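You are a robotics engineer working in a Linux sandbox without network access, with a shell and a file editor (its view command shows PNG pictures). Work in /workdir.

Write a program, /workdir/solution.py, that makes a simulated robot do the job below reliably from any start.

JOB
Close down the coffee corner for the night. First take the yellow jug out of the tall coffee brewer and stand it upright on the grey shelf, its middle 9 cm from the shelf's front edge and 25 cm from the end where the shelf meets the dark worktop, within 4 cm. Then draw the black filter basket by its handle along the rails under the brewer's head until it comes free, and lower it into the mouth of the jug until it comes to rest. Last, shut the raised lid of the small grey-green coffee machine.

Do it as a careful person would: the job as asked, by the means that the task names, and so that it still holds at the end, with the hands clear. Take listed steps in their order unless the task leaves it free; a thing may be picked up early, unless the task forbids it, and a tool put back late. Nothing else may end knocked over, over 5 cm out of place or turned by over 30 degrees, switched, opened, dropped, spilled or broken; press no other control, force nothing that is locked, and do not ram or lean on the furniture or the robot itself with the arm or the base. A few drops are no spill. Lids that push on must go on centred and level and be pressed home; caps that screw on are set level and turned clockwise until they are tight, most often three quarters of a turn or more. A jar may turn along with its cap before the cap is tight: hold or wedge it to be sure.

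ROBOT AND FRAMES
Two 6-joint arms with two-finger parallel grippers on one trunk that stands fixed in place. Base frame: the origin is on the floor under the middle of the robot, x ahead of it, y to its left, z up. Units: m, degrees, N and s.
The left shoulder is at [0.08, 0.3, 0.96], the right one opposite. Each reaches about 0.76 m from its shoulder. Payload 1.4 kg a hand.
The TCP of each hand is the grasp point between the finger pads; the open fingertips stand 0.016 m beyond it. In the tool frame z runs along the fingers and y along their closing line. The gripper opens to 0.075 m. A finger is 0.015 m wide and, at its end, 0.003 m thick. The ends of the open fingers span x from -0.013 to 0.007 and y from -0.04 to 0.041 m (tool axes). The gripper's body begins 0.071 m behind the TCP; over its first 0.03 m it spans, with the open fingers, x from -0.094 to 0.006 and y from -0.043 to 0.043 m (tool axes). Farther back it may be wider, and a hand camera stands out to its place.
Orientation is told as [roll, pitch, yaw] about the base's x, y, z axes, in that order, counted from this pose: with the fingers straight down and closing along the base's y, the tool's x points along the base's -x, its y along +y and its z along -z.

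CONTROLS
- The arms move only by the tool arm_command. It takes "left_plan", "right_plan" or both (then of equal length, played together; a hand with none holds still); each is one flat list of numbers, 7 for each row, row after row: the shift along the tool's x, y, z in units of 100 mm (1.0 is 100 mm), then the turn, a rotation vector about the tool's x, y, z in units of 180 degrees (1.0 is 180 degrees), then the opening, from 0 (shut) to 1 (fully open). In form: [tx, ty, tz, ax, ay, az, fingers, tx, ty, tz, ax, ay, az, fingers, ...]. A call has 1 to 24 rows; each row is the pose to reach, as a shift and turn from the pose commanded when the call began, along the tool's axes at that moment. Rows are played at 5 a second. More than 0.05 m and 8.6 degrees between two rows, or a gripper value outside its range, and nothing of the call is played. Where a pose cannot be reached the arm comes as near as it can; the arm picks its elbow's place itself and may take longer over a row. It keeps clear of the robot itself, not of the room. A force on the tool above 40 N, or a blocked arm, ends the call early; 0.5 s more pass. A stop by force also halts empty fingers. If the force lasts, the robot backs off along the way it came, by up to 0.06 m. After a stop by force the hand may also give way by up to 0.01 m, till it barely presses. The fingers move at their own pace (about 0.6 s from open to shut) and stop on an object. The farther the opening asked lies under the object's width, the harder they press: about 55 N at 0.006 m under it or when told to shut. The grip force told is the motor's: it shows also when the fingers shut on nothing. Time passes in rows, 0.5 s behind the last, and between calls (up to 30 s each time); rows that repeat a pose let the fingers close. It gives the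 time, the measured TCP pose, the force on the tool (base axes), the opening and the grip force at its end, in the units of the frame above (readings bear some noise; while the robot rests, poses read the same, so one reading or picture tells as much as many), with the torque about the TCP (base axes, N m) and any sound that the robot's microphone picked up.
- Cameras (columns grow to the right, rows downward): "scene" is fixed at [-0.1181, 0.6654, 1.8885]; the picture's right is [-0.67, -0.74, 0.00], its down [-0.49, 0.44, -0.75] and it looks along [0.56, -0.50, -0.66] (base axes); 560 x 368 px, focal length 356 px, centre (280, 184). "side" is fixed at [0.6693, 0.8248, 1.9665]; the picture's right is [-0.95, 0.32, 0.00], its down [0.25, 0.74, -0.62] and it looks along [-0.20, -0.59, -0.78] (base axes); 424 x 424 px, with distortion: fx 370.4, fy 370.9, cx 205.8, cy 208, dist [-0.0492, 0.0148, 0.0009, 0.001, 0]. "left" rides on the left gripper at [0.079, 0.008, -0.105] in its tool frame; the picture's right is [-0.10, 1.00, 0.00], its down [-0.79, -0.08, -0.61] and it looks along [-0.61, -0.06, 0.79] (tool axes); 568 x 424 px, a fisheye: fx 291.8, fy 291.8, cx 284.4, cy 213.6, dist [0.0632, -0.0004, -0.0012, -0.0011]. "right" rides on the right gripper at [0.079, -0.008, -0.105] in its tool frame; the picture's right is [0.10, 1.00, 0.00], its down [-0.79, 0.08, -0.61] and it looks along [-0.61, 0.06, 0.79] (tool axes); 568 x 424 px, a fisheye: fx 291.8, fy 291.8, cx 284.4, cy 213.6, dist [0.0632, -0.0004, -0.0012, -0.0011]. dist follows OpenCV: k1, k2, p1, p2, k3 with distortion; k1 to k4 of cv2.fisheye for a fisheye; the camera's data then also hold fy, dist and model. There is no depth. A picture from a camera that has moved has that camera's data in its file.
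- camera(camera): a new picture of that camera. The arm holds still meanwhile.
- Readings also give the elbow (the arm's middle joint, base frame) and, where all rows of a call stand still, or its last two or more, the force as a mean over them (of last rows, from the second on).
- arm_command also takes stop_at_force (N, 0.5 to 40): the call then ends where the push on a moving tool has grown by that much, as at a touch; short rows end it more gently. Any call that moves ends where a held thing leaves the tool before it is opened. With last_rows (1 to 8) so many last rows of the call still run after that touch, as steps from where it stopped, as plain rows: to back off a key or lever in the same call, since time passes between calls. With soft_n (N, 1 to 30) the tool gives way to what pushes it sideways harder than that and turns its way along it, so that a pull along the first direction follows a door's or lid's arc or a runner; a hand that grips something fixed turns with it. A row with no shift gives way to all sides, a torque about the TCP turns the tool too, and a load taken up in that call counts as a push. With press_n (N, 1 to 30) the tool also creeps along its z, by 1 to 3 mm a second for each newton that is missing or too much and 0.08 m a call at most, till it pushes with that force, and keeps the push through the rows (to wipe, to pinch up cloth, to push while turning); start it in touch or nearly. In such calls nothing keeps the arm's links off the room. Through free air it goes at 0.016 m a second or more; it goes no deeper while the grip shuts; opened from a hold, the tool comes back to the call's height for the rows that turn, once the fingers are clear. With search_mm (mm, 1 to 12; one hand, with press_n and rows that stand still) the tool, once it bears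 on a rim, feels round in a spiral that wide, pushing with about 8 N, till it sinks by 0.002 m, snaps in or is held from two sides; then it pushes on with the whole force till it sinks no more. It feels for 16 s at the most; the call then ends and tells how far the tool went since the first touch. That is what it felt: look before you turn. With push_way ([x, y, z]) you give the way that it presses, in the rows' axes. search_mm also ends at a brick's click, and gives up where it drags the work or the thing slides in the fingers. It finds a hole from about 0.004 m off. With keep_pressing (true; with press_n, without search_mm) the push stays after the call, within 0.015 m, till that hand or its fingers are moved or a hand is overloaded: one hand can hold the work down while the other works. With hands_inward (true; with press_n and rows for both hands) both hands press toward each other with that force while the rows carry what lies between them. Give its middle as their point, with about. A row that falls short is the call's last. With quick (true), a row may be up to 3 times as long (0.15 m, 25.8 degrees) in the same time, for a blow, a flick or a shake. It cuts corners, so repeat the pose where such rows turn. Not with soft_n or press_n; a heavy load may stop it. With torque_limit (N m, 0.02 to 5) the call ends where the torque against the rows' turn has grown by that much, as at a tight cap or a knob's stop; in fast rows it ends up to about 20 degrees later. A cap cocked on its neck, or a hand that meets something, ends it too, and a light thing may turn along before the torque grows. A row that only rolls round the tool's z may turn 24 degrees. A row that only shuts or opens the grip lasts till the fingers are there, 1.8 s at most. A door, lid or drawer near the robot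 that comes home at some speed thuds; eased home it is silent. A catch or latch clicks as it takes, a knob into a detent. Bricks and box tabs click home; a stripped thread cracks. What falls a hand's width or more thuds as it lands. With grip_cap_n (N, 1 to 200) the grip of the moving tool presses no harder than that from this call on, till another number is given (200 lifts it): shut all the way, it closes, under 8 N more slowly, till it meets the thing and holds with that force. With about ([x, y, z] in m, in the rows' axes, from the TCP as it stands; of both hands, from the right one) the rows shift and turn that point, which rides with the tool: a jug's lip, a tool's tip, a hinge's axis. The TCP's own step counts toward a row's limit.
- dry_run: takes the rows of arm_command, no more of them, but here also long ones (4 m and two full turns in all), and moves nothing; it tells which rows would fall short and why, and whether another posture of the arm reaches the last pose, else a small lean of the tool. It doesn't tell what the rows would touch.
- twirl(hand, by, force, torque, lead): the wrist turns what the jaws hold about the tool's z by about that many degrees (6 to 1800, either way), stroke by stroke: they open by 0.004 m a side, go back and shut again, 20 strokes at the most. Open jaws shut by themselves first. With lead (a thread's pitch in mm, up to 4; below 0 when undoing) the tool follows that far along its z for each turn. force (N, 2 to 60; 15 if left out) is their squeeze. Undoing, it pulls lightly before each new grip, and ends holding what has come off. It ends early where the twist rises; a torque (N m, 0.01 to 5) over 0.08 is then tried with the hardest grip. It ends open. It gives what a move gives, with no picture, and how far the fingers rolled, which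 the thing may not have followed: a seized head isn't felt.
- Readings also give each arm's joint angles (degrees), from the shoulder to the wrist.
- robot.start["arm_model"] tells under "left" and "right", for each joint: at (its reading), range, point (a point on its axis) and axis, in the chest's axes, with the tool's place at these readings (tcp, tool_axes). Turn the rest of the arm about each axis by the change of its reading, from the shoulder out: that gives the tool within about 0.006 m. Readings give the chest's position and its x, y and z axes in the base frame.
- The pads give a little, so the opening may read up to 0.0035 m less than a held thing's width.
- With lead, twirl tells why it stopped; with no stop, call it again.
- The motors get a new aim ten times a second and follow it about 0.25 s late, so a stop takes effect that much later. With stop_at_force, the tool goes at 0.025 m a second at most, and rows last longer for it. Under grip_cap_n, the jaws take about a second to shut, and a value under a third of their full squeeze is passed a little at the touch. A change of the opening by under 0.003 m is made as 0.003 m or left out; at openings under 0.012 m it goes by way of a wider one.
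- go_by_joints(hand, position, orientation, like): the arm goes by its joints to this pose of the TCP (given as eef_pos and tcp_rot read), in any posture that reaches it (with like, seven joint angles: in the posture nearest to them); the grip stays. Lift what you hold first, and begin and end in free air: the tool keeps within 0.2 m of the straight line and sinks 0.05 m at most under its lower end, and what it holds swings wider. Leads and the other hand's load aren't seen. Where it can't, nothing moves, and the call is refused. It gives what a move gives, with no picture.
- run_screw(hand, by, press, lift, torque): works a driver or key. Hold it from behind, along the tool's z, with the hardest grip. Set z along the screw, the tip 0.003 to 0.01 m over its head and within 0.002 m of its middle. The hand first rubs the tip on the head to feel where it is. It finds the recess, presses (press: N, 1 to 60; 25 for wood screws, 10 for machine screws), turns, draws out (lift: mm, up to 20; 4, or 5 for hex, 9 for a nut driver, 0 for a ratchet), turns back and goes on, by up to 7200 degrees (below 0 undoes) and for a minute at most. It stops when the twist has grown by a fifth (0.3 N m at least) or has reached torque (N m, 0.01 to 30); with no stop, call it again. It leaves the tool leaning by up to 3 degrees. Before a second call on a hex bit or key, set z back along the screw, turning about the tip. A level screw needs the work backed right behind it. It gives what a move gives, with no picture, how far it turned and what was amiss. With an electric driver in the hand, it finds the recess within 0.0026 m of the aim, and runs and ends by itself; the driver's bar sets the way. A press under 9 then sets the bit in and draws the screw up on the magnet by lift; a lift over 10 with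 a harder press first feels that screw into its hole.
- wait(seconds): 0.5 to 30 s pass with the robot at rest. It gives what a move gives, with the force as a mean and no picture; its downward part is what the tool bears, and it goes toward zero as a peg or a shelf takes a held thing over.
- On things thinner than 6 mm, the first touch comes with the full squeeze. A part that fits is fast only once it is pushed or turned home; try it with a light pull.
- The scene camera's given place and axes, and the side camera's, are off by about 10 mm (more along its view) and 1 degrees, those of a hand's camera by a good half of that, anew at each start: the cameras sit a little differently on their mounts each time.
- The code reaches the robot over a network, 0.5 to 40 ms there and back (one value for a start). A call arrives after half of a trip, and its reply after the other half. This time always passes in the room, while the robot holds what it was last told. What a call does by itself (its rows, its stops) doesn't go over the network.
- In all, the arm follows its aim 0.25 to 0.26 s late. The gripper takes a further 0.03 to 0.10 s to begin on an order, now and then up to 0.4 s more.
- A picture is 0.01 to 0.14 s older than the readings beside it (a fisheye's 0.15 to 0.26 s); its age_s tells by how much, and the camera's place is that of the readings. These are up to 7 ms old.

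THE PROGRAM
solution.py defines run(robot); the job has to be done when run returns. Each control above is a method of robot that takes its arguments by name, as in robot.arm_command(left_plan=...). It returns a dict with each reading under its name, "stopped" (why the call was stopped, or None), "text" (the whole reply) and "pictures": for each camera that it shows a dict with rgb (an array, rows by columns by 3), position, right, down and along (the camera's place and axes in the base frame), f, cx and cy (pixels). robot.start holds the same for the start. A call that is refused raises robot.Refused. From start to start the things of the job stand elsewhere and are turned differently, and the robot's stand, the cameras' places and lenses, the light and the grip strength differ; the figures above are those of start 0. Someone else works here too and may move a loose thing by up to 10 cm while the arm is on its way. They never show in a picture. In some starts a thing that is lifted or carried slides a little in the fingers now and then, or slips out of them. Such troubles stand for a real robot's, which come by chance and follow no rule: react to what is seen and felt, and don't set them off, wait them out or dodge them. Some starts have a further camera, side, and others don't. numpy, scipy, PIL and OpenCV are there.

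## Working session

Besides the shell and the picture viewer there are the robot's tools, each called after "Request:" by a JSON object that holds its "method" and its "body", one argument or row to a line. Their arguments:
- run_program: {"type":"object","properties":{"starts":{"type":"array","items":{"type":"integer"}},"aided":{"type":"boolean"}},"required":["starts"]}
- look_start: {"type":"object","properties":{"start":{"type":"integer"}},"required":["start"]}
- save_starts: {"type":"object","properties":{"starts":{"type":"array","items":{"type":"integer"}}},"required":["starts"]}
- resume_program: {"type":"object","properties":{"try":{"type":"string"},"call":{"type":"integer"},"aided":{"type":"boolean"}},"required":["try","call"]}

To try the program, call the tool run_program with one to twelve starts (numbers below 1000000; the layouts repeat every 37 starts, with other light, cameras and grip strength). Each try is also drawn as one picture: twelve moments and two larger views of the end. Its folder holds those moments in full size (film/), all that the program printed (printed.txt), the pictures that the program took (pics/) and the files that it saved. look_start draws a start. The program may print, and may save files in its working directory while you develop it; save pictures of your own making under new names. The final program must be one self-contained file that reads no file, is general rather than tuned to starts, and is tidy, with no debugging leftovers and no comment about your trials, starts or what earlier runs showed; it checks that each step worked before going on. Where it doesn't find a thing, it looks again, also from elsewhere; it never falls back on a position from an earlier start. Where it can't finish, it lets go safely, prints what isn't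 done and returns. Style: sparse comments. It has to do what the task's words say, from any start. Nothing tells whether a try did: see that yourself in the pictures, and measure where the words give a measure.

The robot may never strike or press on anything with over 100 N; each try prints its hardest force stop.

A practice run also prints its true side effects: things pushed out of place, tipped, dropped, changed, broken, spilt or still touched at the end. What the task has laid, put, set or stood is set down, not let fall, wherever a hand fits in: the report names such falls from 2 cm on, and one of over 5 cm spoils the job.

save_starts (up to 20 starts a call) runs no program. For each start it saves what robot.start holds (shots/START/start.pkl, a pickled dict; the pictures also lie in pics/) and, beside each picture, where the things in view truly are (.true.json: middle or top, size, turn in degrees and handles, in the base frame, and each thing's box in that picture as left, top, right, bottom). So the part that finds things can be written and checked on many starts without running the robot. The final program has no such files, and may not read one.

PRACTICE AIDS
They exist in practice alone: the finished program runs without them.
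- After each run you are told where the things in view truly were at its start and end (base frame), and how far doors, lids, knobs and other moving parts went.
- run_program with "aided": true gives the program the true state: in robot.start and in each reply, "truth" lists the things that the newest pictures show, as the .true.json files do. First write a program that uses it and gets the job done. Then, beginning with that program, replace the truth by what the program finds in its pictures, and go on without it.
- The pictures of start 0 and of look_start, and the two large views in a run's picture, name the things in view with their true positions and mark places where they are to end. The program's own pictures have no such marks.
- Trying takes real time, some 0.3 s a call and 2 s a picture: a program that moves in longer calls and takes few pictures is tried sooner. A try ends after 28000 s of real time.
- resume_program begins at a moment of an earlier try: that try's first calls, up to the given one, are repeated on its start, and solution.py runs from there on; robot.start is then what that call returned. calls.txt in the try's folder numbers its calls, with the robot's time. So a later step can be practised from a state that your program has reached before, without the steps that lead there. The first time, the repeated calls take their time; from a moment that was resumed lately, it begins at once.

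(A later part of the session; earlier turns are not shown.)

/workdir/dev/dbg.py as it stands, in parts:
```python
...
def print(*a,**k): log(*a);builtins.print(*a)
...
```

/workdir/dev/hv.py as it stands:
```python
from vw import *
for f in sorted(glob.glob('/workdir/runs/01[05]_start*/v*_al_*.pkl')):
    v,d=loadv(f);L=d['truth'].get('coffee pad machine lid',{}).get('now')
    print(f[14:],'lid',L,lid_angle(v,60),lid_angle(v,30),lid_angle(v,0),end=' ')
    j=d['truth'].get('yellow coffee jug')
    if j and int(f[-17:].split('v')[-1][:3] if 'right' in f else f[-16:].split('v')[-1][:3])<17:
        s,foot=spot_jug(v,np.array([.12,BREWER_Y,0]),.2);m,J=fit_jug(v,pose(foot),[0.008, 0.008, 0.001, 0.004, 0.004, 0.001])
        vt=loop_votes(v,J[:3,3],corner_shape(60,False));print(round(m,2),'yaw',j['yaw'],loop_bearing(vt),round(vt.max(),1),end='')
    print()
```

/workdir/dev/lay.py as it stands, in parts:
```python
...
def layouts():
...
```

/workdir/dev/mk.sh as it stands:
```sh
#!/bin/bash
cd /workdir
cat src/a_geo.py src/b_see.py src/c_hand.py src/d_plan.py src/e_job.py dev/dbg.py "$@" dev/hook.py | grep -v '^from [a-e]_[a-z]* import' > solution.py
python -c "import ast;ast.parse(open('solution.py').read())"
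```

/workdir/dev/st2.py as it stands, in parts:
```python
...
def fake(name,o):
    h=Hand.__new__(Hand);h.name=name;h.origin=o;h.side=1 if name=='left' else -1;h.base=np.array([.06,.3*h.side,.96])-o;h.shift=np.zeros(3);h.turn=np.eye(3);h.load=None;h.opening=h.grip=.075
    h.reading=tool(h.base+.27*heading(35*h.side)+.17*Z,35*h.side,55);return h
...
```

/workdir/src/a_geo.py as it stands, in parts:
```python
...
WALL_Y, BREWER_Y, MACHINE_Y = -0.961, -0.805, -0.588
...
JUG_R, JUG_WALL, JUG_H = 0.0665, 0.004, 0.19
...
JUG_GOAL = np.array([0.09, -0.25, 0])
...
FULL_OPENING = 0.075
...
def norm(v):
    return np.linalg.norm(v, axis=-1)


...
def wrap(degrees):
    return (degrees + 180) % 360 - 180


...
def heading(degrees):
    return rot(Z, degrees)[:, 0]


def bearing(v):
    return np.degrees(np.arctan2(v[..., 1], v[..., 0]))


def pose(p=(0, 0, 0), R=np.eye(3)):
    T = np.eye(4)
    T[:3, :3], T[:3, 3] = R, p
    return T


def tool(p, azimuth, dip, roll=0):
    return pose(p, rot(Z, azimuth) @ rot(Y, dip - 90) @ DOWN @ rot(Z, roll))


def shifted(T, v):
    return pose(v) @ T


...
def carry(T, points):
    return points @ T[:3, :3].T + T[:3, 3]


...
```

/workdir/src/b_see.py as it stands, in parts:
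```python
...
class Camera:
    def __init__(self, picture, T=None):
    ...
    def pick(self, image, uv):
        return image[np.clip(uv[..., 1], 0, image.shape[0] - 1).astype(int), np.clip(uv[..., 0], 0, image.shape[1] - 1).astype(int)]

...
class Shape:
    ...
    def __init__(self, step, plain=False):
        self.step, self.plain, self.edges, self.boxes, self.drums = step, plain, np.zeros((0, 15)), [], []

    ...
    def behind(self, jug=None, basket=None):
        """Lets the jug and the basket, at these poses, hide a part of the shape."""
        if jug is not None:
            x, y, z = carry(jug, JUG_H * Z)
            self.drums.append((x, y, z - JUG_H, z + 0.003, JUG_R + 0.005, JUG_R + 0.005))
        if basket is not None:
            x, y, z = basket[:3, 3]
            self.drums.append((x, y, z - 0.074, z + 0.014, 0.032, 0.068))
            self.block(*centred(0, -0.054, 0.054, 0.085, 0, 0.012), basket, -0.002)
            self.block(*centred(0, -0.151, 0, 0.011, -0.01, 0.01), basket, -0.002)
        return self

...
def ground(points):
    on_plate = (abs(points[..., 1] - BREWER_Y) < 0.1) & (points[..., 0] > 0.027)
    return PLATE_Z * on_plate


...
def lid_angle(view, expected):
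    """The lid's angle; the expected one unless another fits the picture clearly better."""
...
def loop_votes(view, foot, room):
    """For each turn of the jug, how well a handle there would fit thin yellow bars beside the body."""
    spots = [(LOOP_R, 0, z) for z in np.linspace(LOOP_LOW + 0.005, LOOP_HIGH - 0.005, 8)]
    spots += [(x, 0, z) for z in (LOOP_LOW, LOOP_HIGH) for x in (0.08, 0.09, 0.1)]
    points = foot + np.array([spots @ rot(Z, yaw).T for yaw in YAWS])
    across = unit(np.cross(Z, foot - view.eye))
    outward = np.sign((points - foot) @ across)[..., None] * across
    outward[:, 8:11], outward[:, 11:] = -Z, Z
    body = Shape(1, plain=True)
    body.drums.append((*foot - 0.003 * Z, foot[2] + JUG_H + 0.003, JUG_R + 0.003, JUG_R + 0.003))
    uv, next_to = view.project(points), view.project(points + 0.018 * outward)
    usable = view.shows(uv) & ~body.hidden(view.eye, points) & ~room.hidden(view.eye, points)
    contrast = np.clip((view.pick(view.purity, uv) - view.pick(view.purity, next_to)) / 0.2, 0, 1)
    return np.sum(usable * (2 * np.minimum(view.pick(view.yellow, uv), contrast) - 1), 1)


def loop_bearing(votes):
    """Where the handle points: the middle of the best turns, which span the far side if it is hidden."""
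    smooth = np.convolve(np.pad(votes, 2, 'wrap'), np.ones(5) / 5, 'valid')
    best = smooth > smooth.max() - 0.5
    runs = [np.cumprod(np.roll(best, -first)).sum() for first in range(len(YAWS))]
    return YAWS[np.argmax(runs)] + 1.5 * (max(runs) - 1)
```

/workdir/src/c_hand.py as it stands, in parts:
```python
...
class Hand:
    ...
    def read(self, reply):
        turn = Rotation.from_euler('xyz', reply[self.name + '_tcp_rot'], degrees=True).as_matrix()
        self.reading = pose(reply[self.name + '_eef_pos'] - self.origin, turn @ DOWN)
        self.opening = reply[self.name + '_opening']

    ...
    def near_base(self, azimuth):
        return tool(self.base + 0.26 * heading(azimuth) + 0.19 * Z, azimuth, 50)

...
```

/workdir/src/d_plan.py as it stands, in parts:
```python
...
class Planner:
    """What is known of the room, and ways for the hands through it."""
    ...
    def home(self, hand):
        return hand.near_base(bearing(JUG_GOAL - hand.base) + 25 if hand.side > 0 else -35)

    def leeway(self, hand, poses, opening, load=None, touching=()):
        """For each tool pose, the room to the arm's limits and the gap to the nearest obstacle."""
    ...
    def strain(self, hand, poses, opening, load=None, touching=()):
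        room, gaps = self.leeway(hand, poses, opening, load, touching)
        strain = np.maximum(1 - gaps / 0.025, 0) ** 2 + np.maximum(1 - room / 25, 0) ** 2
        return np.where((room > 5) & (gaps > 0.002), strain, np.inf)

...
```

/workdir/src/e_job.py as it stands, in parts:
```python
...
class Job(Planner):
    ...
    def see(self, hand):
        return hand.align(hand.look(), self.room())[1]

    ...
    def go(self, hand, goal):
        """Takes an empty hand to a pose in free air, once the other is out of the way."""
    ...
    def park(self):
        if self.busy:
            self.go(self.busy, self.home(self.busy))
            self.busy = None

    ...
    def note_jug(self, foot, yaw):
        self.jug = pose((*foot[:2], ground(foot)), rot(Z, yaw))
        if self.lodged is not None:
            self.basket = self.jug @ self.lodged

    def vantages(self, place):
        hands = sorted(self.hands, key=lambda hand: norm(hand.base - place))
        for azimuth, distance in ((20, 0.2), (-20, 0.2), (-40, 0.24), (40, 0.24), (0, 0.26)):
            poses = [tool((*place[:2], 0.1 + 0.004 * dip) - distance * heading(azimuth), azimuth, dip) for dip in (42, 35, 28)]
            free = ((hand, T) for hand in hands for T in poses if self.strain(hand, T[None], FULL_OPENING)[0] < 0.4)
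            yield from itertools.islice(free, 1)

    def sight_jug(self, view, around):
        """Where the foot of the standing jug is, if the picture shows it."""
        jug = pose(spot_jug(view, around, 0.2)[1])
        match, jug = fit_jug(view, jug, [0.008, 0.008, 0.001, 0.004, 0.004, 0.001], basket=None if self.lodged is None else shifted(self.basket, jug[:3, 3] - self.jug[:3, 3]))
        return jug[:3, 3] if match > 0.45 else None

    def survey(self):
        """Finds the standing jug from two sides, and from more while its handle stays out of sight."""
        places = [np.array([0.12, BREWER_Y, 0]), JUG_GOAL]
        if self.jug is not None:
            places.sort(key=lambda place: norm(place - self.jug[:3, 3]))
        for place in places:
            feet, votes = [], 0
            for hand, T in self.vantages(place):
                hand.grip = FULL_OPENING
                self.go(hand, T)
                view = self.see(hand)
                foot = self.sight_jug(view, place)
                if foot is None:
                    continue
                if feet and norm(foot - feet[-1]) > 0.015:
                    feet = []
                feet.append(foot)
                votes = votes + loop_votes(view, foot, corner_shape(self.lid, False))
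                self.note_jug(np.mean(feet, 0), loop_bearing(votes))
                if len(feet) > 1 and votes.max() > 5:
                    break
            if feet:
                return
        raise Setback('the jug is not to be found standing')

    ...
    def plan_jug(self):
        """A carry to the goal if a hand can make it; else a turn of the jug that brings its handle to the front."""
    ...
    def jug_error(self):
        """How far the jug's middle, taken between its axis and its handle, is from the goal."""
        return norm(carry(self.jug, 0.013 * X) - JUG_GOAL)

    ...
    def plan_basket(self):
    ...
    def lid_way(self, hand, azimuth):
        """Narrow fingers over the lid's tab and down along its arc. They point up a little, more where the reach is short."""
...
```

```bash
cd /workdir; cat > dev/ed.py <<'E'
A,B,C,D,E=['/workdir/src/'+f for f in('a_geo.py','b_see.py','c_hand.py','d_plan.py','e_job.py')]
def sub(f,a,b,n=1):
    s=open(f).read();assert a in s,(f,a);open(f,'w').write(s.replace(a,b,n))
def cut(f,a,b,new):
    s=open(f).read();i=s.index(a);j=s.index(b,i) if b else len(s);open(f,'w').write(s[:i]+new+s[j:])
E
cd dev; python - <<'X'
from ed import *
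sub(B,"JUG_R + 0.003, JUG_R + 0.003))","JUG_R + 0.005, JUG_R + 0.005))")
sub(B,"    return np.sum(usable * (2 * np.minimum(view.pick(view.yellow, uv), contrast) - 1), 1)\n","""    votes = np.sum(usable * (2 * np.minimum(view.pick(view.yellow, uv), contrast) - 1), 1)
    return votes - np.clip(votes, 0, 3)  # a few yellow spots may be a mirror image
""")
cut(E,"    def vantages","    def sight_jug",'''    def vantages(self, place):
        hands = sorted(self.hands, key=lambda hand: norm(hand.base - place))
        for azimuth, distance in ((20, 0.2), (-20, 0.2), (None, None), (-40, 0.24), (40, 0.24)):
            if azimuth is None:
                choices = [(hands[1], hands[1].near_base(bearing(place - hands[1].base)))]
            else:
                spot = place * [1, 1, 0] - distance * heading(azimuth)
                choices = [(hand, tool(spot + (0.1 + 0.004 * dip) * Z, azimuth, dip)) for hand in hands for dip in (42, 35, 28)]
            yield from itertools.islice((choice for choice in choices if self.strain(choice[0], choice[1][None], FULL_OPENING)[0] < 0.4), 1)

''')
sub(E,"feet, votes = [], 0","feet, weights, votes = [], [], 0")
sub(E,"""                if feet and norm(foot - feet[-1]) > 0.015:
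                    feet = []
                feet.append(foot)
""","""                if feet and norm(foot - self.jug[:3, 3]) > 0.015:
                    feet, weights = [], []
                feet, weights = feet + [foot], weights + [norm(view.eye - foot) ** -4]
""")
sub(E,"self.note_jug(np.mean(feet, 0), loop_bearing(votes))","self.note_jug(np.average(feet, 0, weights), loop_bearing(votes))")
sub(E,"votes.max() > 5:","votes.max() > 3:")
sub(E,"""        self.see(hand)
        way, hand.clicked""","""        self.lid = lid_angle(self.see(hand), self.lid)
        way, hand.clicked""")
X
python hv.py | grep 'start26\|start18\|start16'
cat > t4.py <<'X'
from st2 import *
import e_job
from e_job import *
np.set_printoptions(precision=2,suppress=True)
def ang(T): return np.round([bearing(T[:3,2]),-np.degrees(np.arcsin(T[2,2]))]).astype(int).tolist()
for s,(o,J,yaw) in enumerate(layouts()):
    if len(sys.argv)>1 and str(s) not in sys.argv: continue
    P=Job.__new__(Job);Planner.__init__(P,[fake('left',o),fake('right',o)]);P.busy=P.lodged=None;print(s,o[:2]-[.44,.67],yaw,end=': ');t0=time.time()
    for h in P.hands:
        h.reading=P.home(h)
        def mv(*way,h=h,**k):
            if len(way)>1: print(h.name[0]+str(len(way)),end=' ')
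            h.reading=way[-1]
        h.move=mv
    def look(place,n):
        for h,T in itertools.islice(P.vantages(place),n): print(h.name[0],ang(T)[0],end=',',sep='');h.opening=h.grip=.075;P.go(h,T)
    try:
        P.jug=J;look(np.array([.12,BREWER_Y,0]),5)
        while P.jug_error()>.02:
            h,g,fr=P.plan_jug();h.opening=h.grip=g.opening;print('|',g.part,end=' ');P.go(h,P.jug@g.way[0]);P.jug=fr[-1].copy();P.jug[2,3]=ground(P.jug[:3,3]);h.reading=P.jug@g.way[0]
            look(JUG_GOAL if P.jug[1,3]>-.5 else np.array([.12,BREWER_Y,0]),2)
        h,g,fr,turn=P.plan_basket();print('|B',h.name[0],ang(g.way[-1]),round(g.way[-1][2,1]),round(wrap(bearing(turn[:,0])-bearing(P.jug[:3,0]))),end=' ');h.opening=h.grip=g.opening;P.go(h,P.basket@g.way[0]);P.basket=pose(carry(P.jug,.196*Z),turn);h.reading=P.basket@g.way[0]
        look(JUG_GOAL,5)
        options=[]
        for hand, azimuth in itertools.product(P.hands, range(-40, 41, 5)):
            way = P.lid_way(hand, azimuth)
            if P.leeway(hand, way, 0.014, touching=('lid',))[1].min() > 0.022: options.append((way[2, 2, 2] + 0.002 * abs(azimuth), hand, azimuth))
        cost, hand, azimuth = min(options, key=lambda option: option[0]);way=P.lid_way(hand,azimuth)
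        hand.grip=.014;print('|L',hand.name[0],ang(way[2]),end='');P.go(hand,way[0]);P.lid=0;hand.opening=.014;hand.reading=shifted(way[-1],.03*Z-.11*heading(azimuth));P.park()
    except Setback as e: print('!!',e,end='')
    print(round(time.time()-t0,1))
X
python t4.py
```

```text
010_start26/v003_al_left.pkl lid 60.0 60 58 58 0.73 yaw 5.0 6.0 7.0
010_start26/v007_al_right.pkl lid 60.0 60 64 64 0.85 yaw 5.0 12.0 0.0
010_start26/v010_al_right.pkl lid 60.0 60 62 62 0.79 yaw 5.0 24.0 0.0
010_start26/v012_al_right.pkl lid 60.0 60 60 60 0.76 yaw 5.0 -19.5 0.0
010_start26/v014_al_right.pkl lid 60.0 60 60 60 0.66 yaw 5.0 40.5 0.4
010_start26/v016_al_right.pkl lid 60.0 60 60 60 0.51 yaw 5.0 37.5 0.0
015_start16/v003_al_left.pkl lid 60.0 60 62 62 0.87 yaw 176.0 177.0 3.0
015_start16/v007_al_right.pkl lid 60.0 60 60 60 0.82 yaw 176.0 -1.5 0.0
015_start16/v010_al_right.pkl lid 60.0 60 60 60 0 yaw 176.0 -1.5 0.0
015_start16/v021_al_right.pkl lid -0.0 0 0 0 
015_start18/v003_al_left.pkl lid 60.0 60 60 60 0.73 yaw 59.0 58.5 6.0
015_start18/v007_al_right.pkl lid 60.0 60 60 60 0.79 yaw 59.0 9.0 0.0
015_start18/v010_al_left.pkl lid 60.0 60 60 60 0 yaw 59.0 -1.5 0.0
015_start18/v017_al_left.pkl lid -0.0 0 0 0 
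0 [ 0. -0.] 88.0: r20,r-20,l-41,l-40,r40,| loop l2 l20,l2 l-20,|B l [0, -15] 0 -58 l2 l20,l2 l-20,r57,l40,|L l [-15, -6]3.8
1 [ 0.  -0.1] 25.0: r20,r-20,l-47,l-40,r40,| rim r20,r-20,| loop l20,l-20,|B r [0, 0] 0 -62 l20,l-20,r53,r40,|L r [15, -12]3.4
2 [ 0.  -0.1] 14.0: r20,r-20,l-47,l-40,r40,| rim r2 r20,r-20,| loop l20,l2 l-20,|B r [0, 5] 0 -41 l20,l-20,r53,r40,|L r [15, -12]3.9
3 [ 0.  -0.2] -76.0: r20,r-20,l-52,l-40,| loop l20,l-20,|B r [0, 5] 0 109 l20,l-20,r48,l-40,r40,|L r [0, -6]1.6
4 [ 0.  -0.1] 0.0: r20,r-20,l-47,l-40,r40,| rim r2 r20,r-20,| loop r20,r-20,| loop l20,l-20,|B r [0, 0] 0 -107 l20,l-20,r53,r40,|L r [15, -12]5.7
5 [ 0.  -0.1] 23.0: r20,r-20,l-47,l-40,r40,| rim r2 r20,r-20,| loop l20,l-20,|B r [0, 0] 0 -60 l20,l-20,r53,r40,|L r [15, -12]3.5
6 [ 0.  -0.1] 22.0: r20,r-20,l-47,l-40,r40,| rim r2 r20,r-20,| loop l20,l2 l-20,|B r [0, 5] 0 -42 l20,l-20,r53,r40,|L r [15, -12]3.4
7 [ 0.  -0.1] 15.0: r20,r-20,l-47,l-40,r40,| rim r2 r20,r-20,| loop l20,l2 l-20,|B r [0, 5] 0 -42 l20,l-20,r53,r40,|L r [15, -12]3.4
8 [ 0. -0.] -77.0: r20,r-20,l-41,l-40,r40,| loop r2 r20,r-20,| loop l20,l-20,|B l [0, -15] 0 127 l2 l20,l2 l-20,r57,l40,|L l [-15, -6]4.3
9 [ 0.  -0.1] 91.0: r20,r-20,l-47,l-40,r40,| loop l20,l-20,|B r [0, 5] 0 -41 l20,l-20,r53,r40,|L r [15, -12]2.1
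10 [ 0.  -0.1] -89.0: r20,r-20,l-47,l-40,r40,| loop r2 l20,l-20,|B r [0, 0] 0 129 l20,l-20,r53,r40,|L r [15, -12]1.9
11 [ 0.  -0.1] -111.0: r20,r-20,l-47,l-40,r40,| loop l20,l-20,|B r [0, -5] 0 151 l20,l-20,r53,r40,|L r [15, -12]1.8
12 [ 0.  -0.2] -165.0: r20,r-20,l-52,l-40,| loop l20,l-20,|B r [0, 5] 0 135 l20,l-20,r48,l-40,r40,|L r [0, -6]2.0
13 [ 0.  -0.1] -90.0: r20,r-20,l-47,l-40,r40,| loop r2 r20,r-20,| loop l20,l-20,|B r [0, -5] 0 -173 l20,l-20,r53,r40,|L r [15, -12]4.0
14 [ 0.  -0.1] -91.0: r20,r-20,l-47,l-40,r40,| loop r2 l20,l-20,|B r [0, 0] 0 121 l20,l-20,r53,r40,|L r [15, -12]1.8
15 [ 0.  -0.1] -67.0: r20,r-20,l-47,l-40,r40,| loop r2 r20,r-20,| loop l20,l-20,|B r [0, -5] 0 137 l20,l-20,r53,r40,|L r [15, -12]3.5
16 [ 0.   -0.15] 176.0: r20,r-20,l-49,l-40,| loop l20,l-20,|B r [0, 5] 0 177 l20,l-20,r50,r40,|L r [15, -7]2.4
17 [ 0.  -0.1] 19.0: r20,r-20,l-47,l-40,r40,| rim r2 r20,r-20,| loop l20,l2 l-20,|B r [0, 5] 0 -39 l20,l-20,r53,r40,|L r [15, -12]3.8
18 [ 0.   -0.05] 59.0: r20,r-20,l-44,l-40,r40,| rim r2 r20,r-20,| loop l20,l2 l-20,|B l [-60, 0] 1 -19 l20,l-20,r55,l40,|L l [-20, -10]3.5
19 [ 0.  -0.2] -180.0: r20,r-20,l-52,l-40,| loop l20,l-20,|B r [0, 5] 0 140 l20,l-20,r48,l-40,r40,|L r [0, -6]2.5
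20 [ 0. -0.] -95.0: r20,r-20,l-41,l-40,r40,| loop l2 l20,l-20,|B l [0, -15] 0 105 l2 l20,l2 l-20,r57,l40,|L l [-15, -6]3.4
21 [-0.05 -0.15] -96.0: r20,r-20,l-52,l-40,| loop r2 l20,l-20,|B r [0, 0] -1 126 l20,l-20,r54,r40,|L r [0, -6]1.9
22 [ 0.  -0.1] 36.0: r20,r-20,l-47,l-40,r40,| rim r20,r-20,| loop l20,l-20,|B r [0, 0] 0 -63 l20,l-20,r53,r40,|L r [15, -12]3.6
23 [ 0.  -0.1] -162.0: r20,r-20,l-47,l-40,r40,| loop l20,l-20,|B r [0, -5] 0 175 l20,l-20,r53,r40,|L r [15, -12]2.3
24 [ 0.  -0.1] 87.0: r20,r-20,l-47,l-40,r40,| loop l20,l2 l-20,|B r [0, 5] 0 -27 l20,l-20,r53,r40,|L r [15, -12]2.1
25 [ 0.  -0.1] -5.0: r20,r-20,l-47,l-40,r40,| rim r2 r20,r-20,| loop l20,l2 l-20,|B r [0, 5] 0 -25 l20,l-20,r53,r40,|L r [15, -12]3.3
26 [ 0.   -0.05] 5.0: r20,r-20,l-44,l-40,r40,| rim r2 r20,r-20,| loop l20,l-20,|B l [-60, 0] 1 -48 l20,l-20,r55,l40,|L l [-20, -10]4.0
27 [ 0.  -0.1] 1.0: r20,r-20,l-47,l-40,r40,| rim r20,r-20,| rim r20,r-20,| loop l20,l-20,|B r [0, 0] 0 -134 l20,l-20,r53,r40,|L r [15, -12]5.2
28 [ 0.  -0.1] -3.0: r20,r-20,l-47,l-40,r40,| rim r20,r-20,| loop r20,r-20,| loop l20,l-20,|B r [0, 0] 0 -140 l20,l-20,r53,r40,|L r [15, -12]5.3
29 [ 0.  -0.2] 6.0: r20,r-20,l-52,l-40,| rim r20,r-20,| loop l20,l-20,|B r [0, 5] 0 -103 l20,l-20,r48,l-40,r40,|L r [0, -6]3.0
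30 [-0.05 -0.15] -107.0: r20,r-20,l-52,l-40,| loop l20,l-20,|B r [0, 0] -1 137 l20,l-20,r54,r40,|L r [0, -6]1.9
31 [ 0.  -0.1] -113.0: r20,r-20,l-47,l-40,r40,| loop r2 l20,l-20,|B r [0, -5] 0 153 l20,l-20,r53,r40,|L r [15, -12]2.0
32 [ 0.   -0.15] -139.0: r20,r-20,l-49,l-40,| loop l20,l-20,|B r [0, 5] 0 139 l20,l-20,r50,r40,|L r [15, -7]1.9
33 [ 0. -0.] -170.0: r20,r-20,l-41,l-40,r40,| loop l20,l-20,|B l [0, -15] 0 113 l2 l20,l2 l-20,r57,l40,|L l [-15, -6]2.9
34 [ 0.  -0.1] -28.0: r20,r-20,l-47,l-40,r40,| rim r20,r-20,| rim r20,r-20,| loop l20,l-20,|B r [0, 0] 0 -69 l20,l-20,r53,r40,|L r [15, -12]4.6
35 [ 0.  -0.1] -92.0: r20,r-20,l-47,l-40,r40,| loop r2 l20,l-20,|B r [0, -5] 0 132 l20,l-20,r53,r40,|L r [15, -12]1.9
36 [ 0.  -0.1] 166.0: r20,r-20,l-47,l-40,r40,| loop l20,l-20,|B r [0, -5] 0 177 l20,l-20,r53,r40,|L r [15, -12]2.3
```

```bash
cd /workdir; dev/mk.sh; python -c "import solution" && rm -f log.txt
```

```text
(no output)
```

Request:
{"method": "run_program", "body": {
  "starts": [26,0,12,10],
  "aided": true
}}

```text
start 26: the program ran to its end; ended at 223 s after 113 calls; force stops 0; side effects: none; picture: runs/016_start26/film.png
truly, at the start (base frame, m): yellow coffee jug middle [0.54, -0.173, 1.023], turned 5.0 degrees; coffee shelf top [0.55, 0.25, 0.9], turned -90.0 degrees; mesh filter basket middle [0.524, -0.185, 1.273], turned -90.0 degrees; coffee pad machine lid middle [0.637, 0.032, 1.251], turned to 60.0 degrees (shut 0.0, open 95.0); filter coffee brewer cord middle [0.525, -0.303, 0.922]; filter coffee brewer plug middle [0.51, -0.325, 1.0], turned -180.0 degrees; steel airpot middle [0.684, 0.216, 1.052], turned -152.0 degrees; coffee pad machine brew button middle [0.516, 0.032, 1.1], slid to -0.0 (shut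 0.0, open 0.004); coffee pad machine middle [0.647, 0.032, 1.035], turned -90.0 degrees; kitchen roll middle [0.765, 0.35, 1.027], turned -90.0 degrees
truly, at the end (base frame, m): yellow coffee jug middle [0.527, 0.37, 0.995], turned 114.0 degrees; coffee shelf top [0.55, 0.25, 0.9], turned -90.0 degrees; mesh filter basket middle [0.514, 0.308, 1.06], turned -29.0 degrees; coffee pad machine lid middle [0.594, 0.032, 1.193], turned to -0.0 degrees (shut 0.0, open 95.0); filter coffee brewer plug middle [0.51, -0.325, 1.0], turned -180.0 degrees; filter coffee brewer brew button middle [0.464, -0.247, 1.392], slid to -0.0 (shut 0.0, open 0.004); filter coffee brewer cord middle [0.525, -0.303, 0.922]
truly, parts that move: coffee pad machine lid turns from 0 (shut) to 95 (open) degrees: 60 at the start, -0 to 60 on the way, -0 at the end; coffee pad machine brew button slides from 0 (shut) to 4 (open) mm: -0 at the start, -0 to -0 on the way, -0 at the end; steel airpot lid turns from 0 (shut) to 105 (open) degrees: -0 at the start, -0 to -0 on the way, -0 at the end; filter coffee brewer brew button slides from 0 (shut) to 4 (open) mm: -0 at the start, -0 to -0 on the way, -0 at the end; filter coffee brewer tank lid turns from 0 (shut) to 100 (open) degrees: -0 at the start, -0 to -0 on the way, -0 at the end; steel airpot pump button slides from 0 (shut) to 32 (open) mm: -0 at the start, -0 to -0 on the way, -0 at the end; coffee drawers top drawer slides from 0 (shut) to 390 (open) mm: 0 at the start, 0 to 0 on the way, 0 at the end
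SURVEY [ 0.073 -0.795] 6 truth [ 0.074 -0.795  0.028] yaw 5.0 tilt 0
PLAN right rim az,dip [-24.  20.] roll 0.0 G [0.038 0.049 0.184] -> yaw 89
SURVEY [ 0.069 -0.787] 87 truth [ 0.07  -0.787  0.028] yaw 87.0 tilt 0
PLAN left loop az,dip [-3.  0.] roll 0.0 G [ 0.109 -0.006  0.09 ] -> yaw 107
SURVEY [ 0.089 -0.274] 112 truth [ 0.088 -0.272  0.   ] yaw 114.0 tilt 0
PLAN left handle az,dip [-60.   0.] roll 1.0 G [-0.126  0.     0.   ] -> yaw 57
SURVEY [ 0.098 -0.276] 114 truth [ 0.098 -0.274  0.   ] yaw 114.0 tilt 0
F 20 True [ 2. -0.  1.] [-20.  -6.]

start 0: the program ran to its end; ended at 88 s after 38 calls; force stops 0; side effects: none; picture: runs/016_start0/film.png
truly, at the start (base frame, m): yellow coffee jug middle [0.59, -0.145, 1.023], turned 88.0 degrees; coffee shelf top [0.55, 0.3, 0.9], turned -90.0 degrees; mesh filter basket middle [0.524, -0.135, 1.273], turned -90.0 degrees; coffee pad machine lid middle [0.637, 0.082, 1.251], turned to 60.0 degrees (shut 0.0, open 95.0); filter coffee brewer plug middle [0.51, -0.275, 1.0], turned -180.0 degrees; coffee pad machine brew button middle [0.516, 0.082, 1.1], slid to -0.0 (shut 0.0, open 0.004); steel airpot middle [0.684, 0.266, 1.052], turned -152.0 degrees; coffee pad machine middle [0.647, 0.082, 1.035], turned -90.0 degrees; kitchen roll middle [0.765, 0.4, 1.027], turned -90.0 degrees; pad machine water tank middle [0.742, 0.082, 1.038], turned -90.0 degrees
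truly, at the end (base frame, m): yellow coffee jug middle [0.59, -0.145, 1.023], turned 88.0 degrees; coffee shelf top [0.55, 0.3, 0.9], turned -90.0 degrees; mesh filter basket middle [0.524, -0.135, 1.273], turned -90.0 degrees; coffee pad machine lid middle [0.637, 0.082, 1.251], turned to 60.0 degrees (shut 0.0, open 95.0); filter coffee brewer plug middle [0.51, -0.275, 1.0], turned -180.0 degrees; filter coffee brewer cord middle [0.525, -0.253, 0.922]; filter coffee brewer brew button middle [0.464, -0.197, 1.392], slid to -0.0 (shut 0.0, open 0.004)
truly, parts that move: coffee pad machine lid turns from 0 (shut) to 95 (open) degrees: 60 at the start, 60 to 60 on the way, 60 at the end; coffee pad machine brew button slides from 0 (shut) to 4 (open) mm: -0 at the start, -0 to -0 on the way, -0 at the end; steel airpot lid turns from 0 (shut) to 105 (open) degrees: -0 at the start, -0 to -0 on the way, -0 at the end; steel airpot pump button slides from 0 (shut) to 32 (open) mm: -0 at the start, -0 to -0 on the way, -0 at the end; filter coffee brewer brew button slides from 0 (shut) to 4 (open) mm: -0 at the start, -0 to -0 on the way, -0 at the end; filter coffee brewer tank lid turns from 0 (shut) to 100 (open) degrees: -0 at the start, -0 to -0 on the way, -0 at the end
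SURVEY [ 0.148 -0.84 ] 90 truth [ 0.149 -0.841  0.028] yaw 88.0 tilt 0
PLAN left loop az,dip [-10.   0.] roll 0.0 G [ 0.108 -0.006  0.125] -> yaw 100
Trying again, as the left hand has no free way.
SURVEY [ 0.148 -0.84 ] 90 truth [ 0.149 -0.841  0.028] yaw 88.0 tilt 0
PLAN left loop az,dip [-10.   0.] roll 0.0 G [ 0.108 -0.006  0.125] -> yaw 100
Trying again, as the left hand has no free way.
SURVEY [ 0.148 -0.84 ] 88 truth [ 0.149 -0.841  0.028] yaw 88.0 tilt 0
PLAN left loop az,dip [-11.5   0. ] roll 0.0 G [ 0.108 -0.006  0.125] -> yaw 98
Trying again, as the left hand has no free way.
SURVEY [ 0.148 -0.84 ] 90 truth [ 0.149 -0.841  0.028] yaw 88.0 tilt 0
PLAN left loop az,dip [-10.   0.] roll 0.0 G [ 0.108 -0.006  0.125] -> yaw 100
Trying again, as the left hand has no free way.
SURVEY [ 0.148 -0.841] 88 truth [ 0.149 -0.841  0.028] yaw 88.0 tilt 0
PLAN left loop az,dip [-11.5   0. ] roll 0.0 G [ 0.108 -0.006  0.125] -> yaw 98
Trying again, as the left hand has no free way.
SURVEY [ 0.148 -0.84 ] 87 truth [ 0.149 -0.841  0.028] yaw 88.0 tilt 0
PLAN left loop az,dip [-3.  0.] roll 0.0 G [ 0.109 -0.006  0.125] -> yaw 87
Giving up, as the left hand has no free way. Not done: the jug on its place on the shelf; the basket in the jug; the lid shut.

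start 12: the program ran to its end; ended at 176 s after 87 calls; force stops 0; side effects: none; picture: runs/016_start12/film.png
truly, at the start (base frame, m): yellow coffee jug middle [0.541, -0.321, 1.023], turned -165.0 degrees; coffee shelf top [0.55, 0.1, 0.9], turned -90.0 degrees; mesh filter basket middle [0.524, -0.335, 1.273], turned -90.0 degrees; coffee pad machine lid middle [0.637, -0.118, 1.251], turned to 60.0 degrees (shut 0.0, open 95.0); filter coffee brewer cord middle [0.525, -0.453, 0.922]; filter coffee brewer plug middle [0.51, -0.475, 1.0], turned -180.0 degrees; coffee pad machine brew button middle [0.516, -0.118, 1.1], slid to -0.0 (shut 0.0, open 0.004); coffee pad machine middle [0.647, -0.118, 1.035], turned -90.0 degrees; kitchen roll middle [0.765, 0.2, 1.027], turned -90.0 degrees; coffee drawers top drawer middle [0.461, 0.679, 0.766], slid to 0.0 (shut 0.0, open 0.39); steel airpot middle [0.684, 0.066, 1.052], turned -152.0 degrees
truly, at the end (base frame, m): yellow coffee jug middle [0.528, 0.215, 0.995], turned -156.0 degrees; mesh filter basket middle [0.51, 0.202, 1.069], turned -59.0 degrees; coffee pad machine lid middle [0.594, -0.118, 1.193], turned to -0.0 degrees (shut 0.0, open 95.0); filter coffee brewer plug middle [0.51, -0.475, 1.0], turned -180.0 degrees; filter coffee brewer brew button middle [0.464, -0.397, 1.392], slid to -0.0 (shut 0.0, open 0.004); filter coffee brewer cord middle [0.525, -0.453, 0.922]; coffee pad machine brew button middle [0.516, -0.118, 1.1], slid to -0.0 (shut 0.0, open 0.004)
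truly, parts that move: coffee pad machine lid turns from 0 (shut) to 95 (open) degrees: 60 at the start, -0 to 60 on the way, -0 at the end; coffee pad machine brew button slides from 0 (shut) to 4 (open) mm: -0 at the start, -0 to -0 on the way, -0 at the end; coffee drawers top drawer slides from 0 (shut) to 390 (open) mm: 0 at the start, 0 to 0 on the way, 0 at the end; filter coffee brewer brew button slides from 0 (shut) to 4 (open) mm: -0 at the start, -0 to -0 on the way, -0 at the end; filter coffee brewer tank lid turns from 0 (shut) to 100 (open) degrees: -0 at the start, -0 to -0 on the way, -0 at the end; steel airpot lid turns from 0 (shut) to 105 (open) degrees: -0 at the start, -0 to -0 on the way, -0 at the end; steel airpot pump button slides from 0 (shut) to 32 (open) mm: -0 at the start, -0 to -0 on the way, -0 at the end
SURVEY [ 0.126 -0.783] -165 truth [ 0.126 -0.784  0.028] yaw -165.0 tilt 0
PLAN right loop az,dip [25.  0.] roll 0.0 G [ 0.103 -0.001  0.125] -> yaw -155
SURVEY [ 0.109 -0.246] -156 truth [ 0.11  -0.245  0.   ] yaw -156.0 tilt 0
PLAN right handle az,dip [0. 5.] roll 0.0 G [-0.122  0.    -0.002] -> yaw 30
SURVEY [ 0.112 -0.245] -156 truth [ 0.112 -0.244  0.   ] yaw -156.0 tilt 0
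F 28 True [ 1. -0.  3.] [ 5. -6.]

start 10: the program ran to its end; ended at 169 s after 85 calls; force stops 0; side effects: none; picture: runs/016_start10/film.png
truly, at the start (base frame, m): yellow coffee jug middle [0.593, -0.208, 1.023], turned -89.0 degrees; coffee shelf top [0.55, 0.2, 0.9], turned -90.0 degrees; mesh filter basket middle [0.524, -0.235, 1.273], turned -90.0 degrees; coffee pad machine lid middle [0.637, -0.018, 1.251], turned to 60.0 degrees (shut 0.0, open 95.0); filter coffee brewer cord middle [0.525, -0.353, 0.922]; filter coffee brewer plug middle [0.51, -0.375, 1.0], turned -180.0 degrees; steel airpot middle [0.684, 0.166, 1.052], turned -152.0 degrees; kitchen roll middle [0.765, 0.3, 1.027], turned -90.0 degrees; coffee pad machine middle [0.647, -0.018, 1.035], turned -90.0 degrees
truly, at the end (base frame, m): yellow coffee jug middle [0.538, 0.299, 0.995], turned -78.0 degrees; coffee shelf top [0.55, 0.2, 0.9], turned -90.0 degrees; mesh filter basket middle [0.502, 0.292, 1.059], turned -42.0 degrees; coffee pad machine lid middle [0.594, -0.018, 1.193], turned to -0.0 degrees (shut 0.0, open 95.0); filter coffee brewer plug middle [0.51, -0.375, 1.0], turned -180.0 degrees; filter coffee brewer brew button middle [0.464, -0.297, 1.392], slid to -0.0 (shut 0.0, open 0.004); filter coffee brewer cord middle [0.525, -0.353, 0.922]
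truly, parts that move: coffee pad machine lid turns from 0 (shut) to 95 (open) degrees: 60 at the start, -0 to 60 on the way, -0 at the end; steel airpot lid turns from 0 (shut) to 105 (open) degrees: -0 at the start, -0 to -0 on the way, -0 at the end; coffee pad machine brew button slides from 0 (shut) to 4 (open) mm: -0 at the start, -0 to -0 on the way, -0 at the end; filter coffee brewer brew button slides from 0 (shut) to 4 (open) mm: -0 at the start, -0 to -0 on the way, -0 at the end; filter coffee brewer tank lid turns from 0 (shut) to 100 (open) degrees: -0 at the start, -0 to -0 on the way, -0 at the end; steel airpot pump button slides from 0 (shut) to 32 (open) mm: -0 at the start, -0 to -0 on the way, -0 at the end
SURVEY [ 0.154 -0.75 ] -90 truth [ 0.153 -0.752  0.028] yaw -89.0 tilt 0
PLAN right loop az,dip [10.  0.] roll 0.0 G [0.108 0.006 0.125] -> yaw -80
SURVEY [ 0.091 -0.247] -78 truth [ 0.091 -0.246  0.   ] yaw -79.0 tilt 0
PLAN right handle az,dip [0. 0.] roll 0.0 G [-0.122  0.    -0.002] -> yaw 50
SURVEY [ 0.092 -0.246] -78 truth [ 0.093 -0.246  0.   ] yaw -78.0 tilt 0
F 12 True [ 2. -1.  2.] [15. -6.]
```

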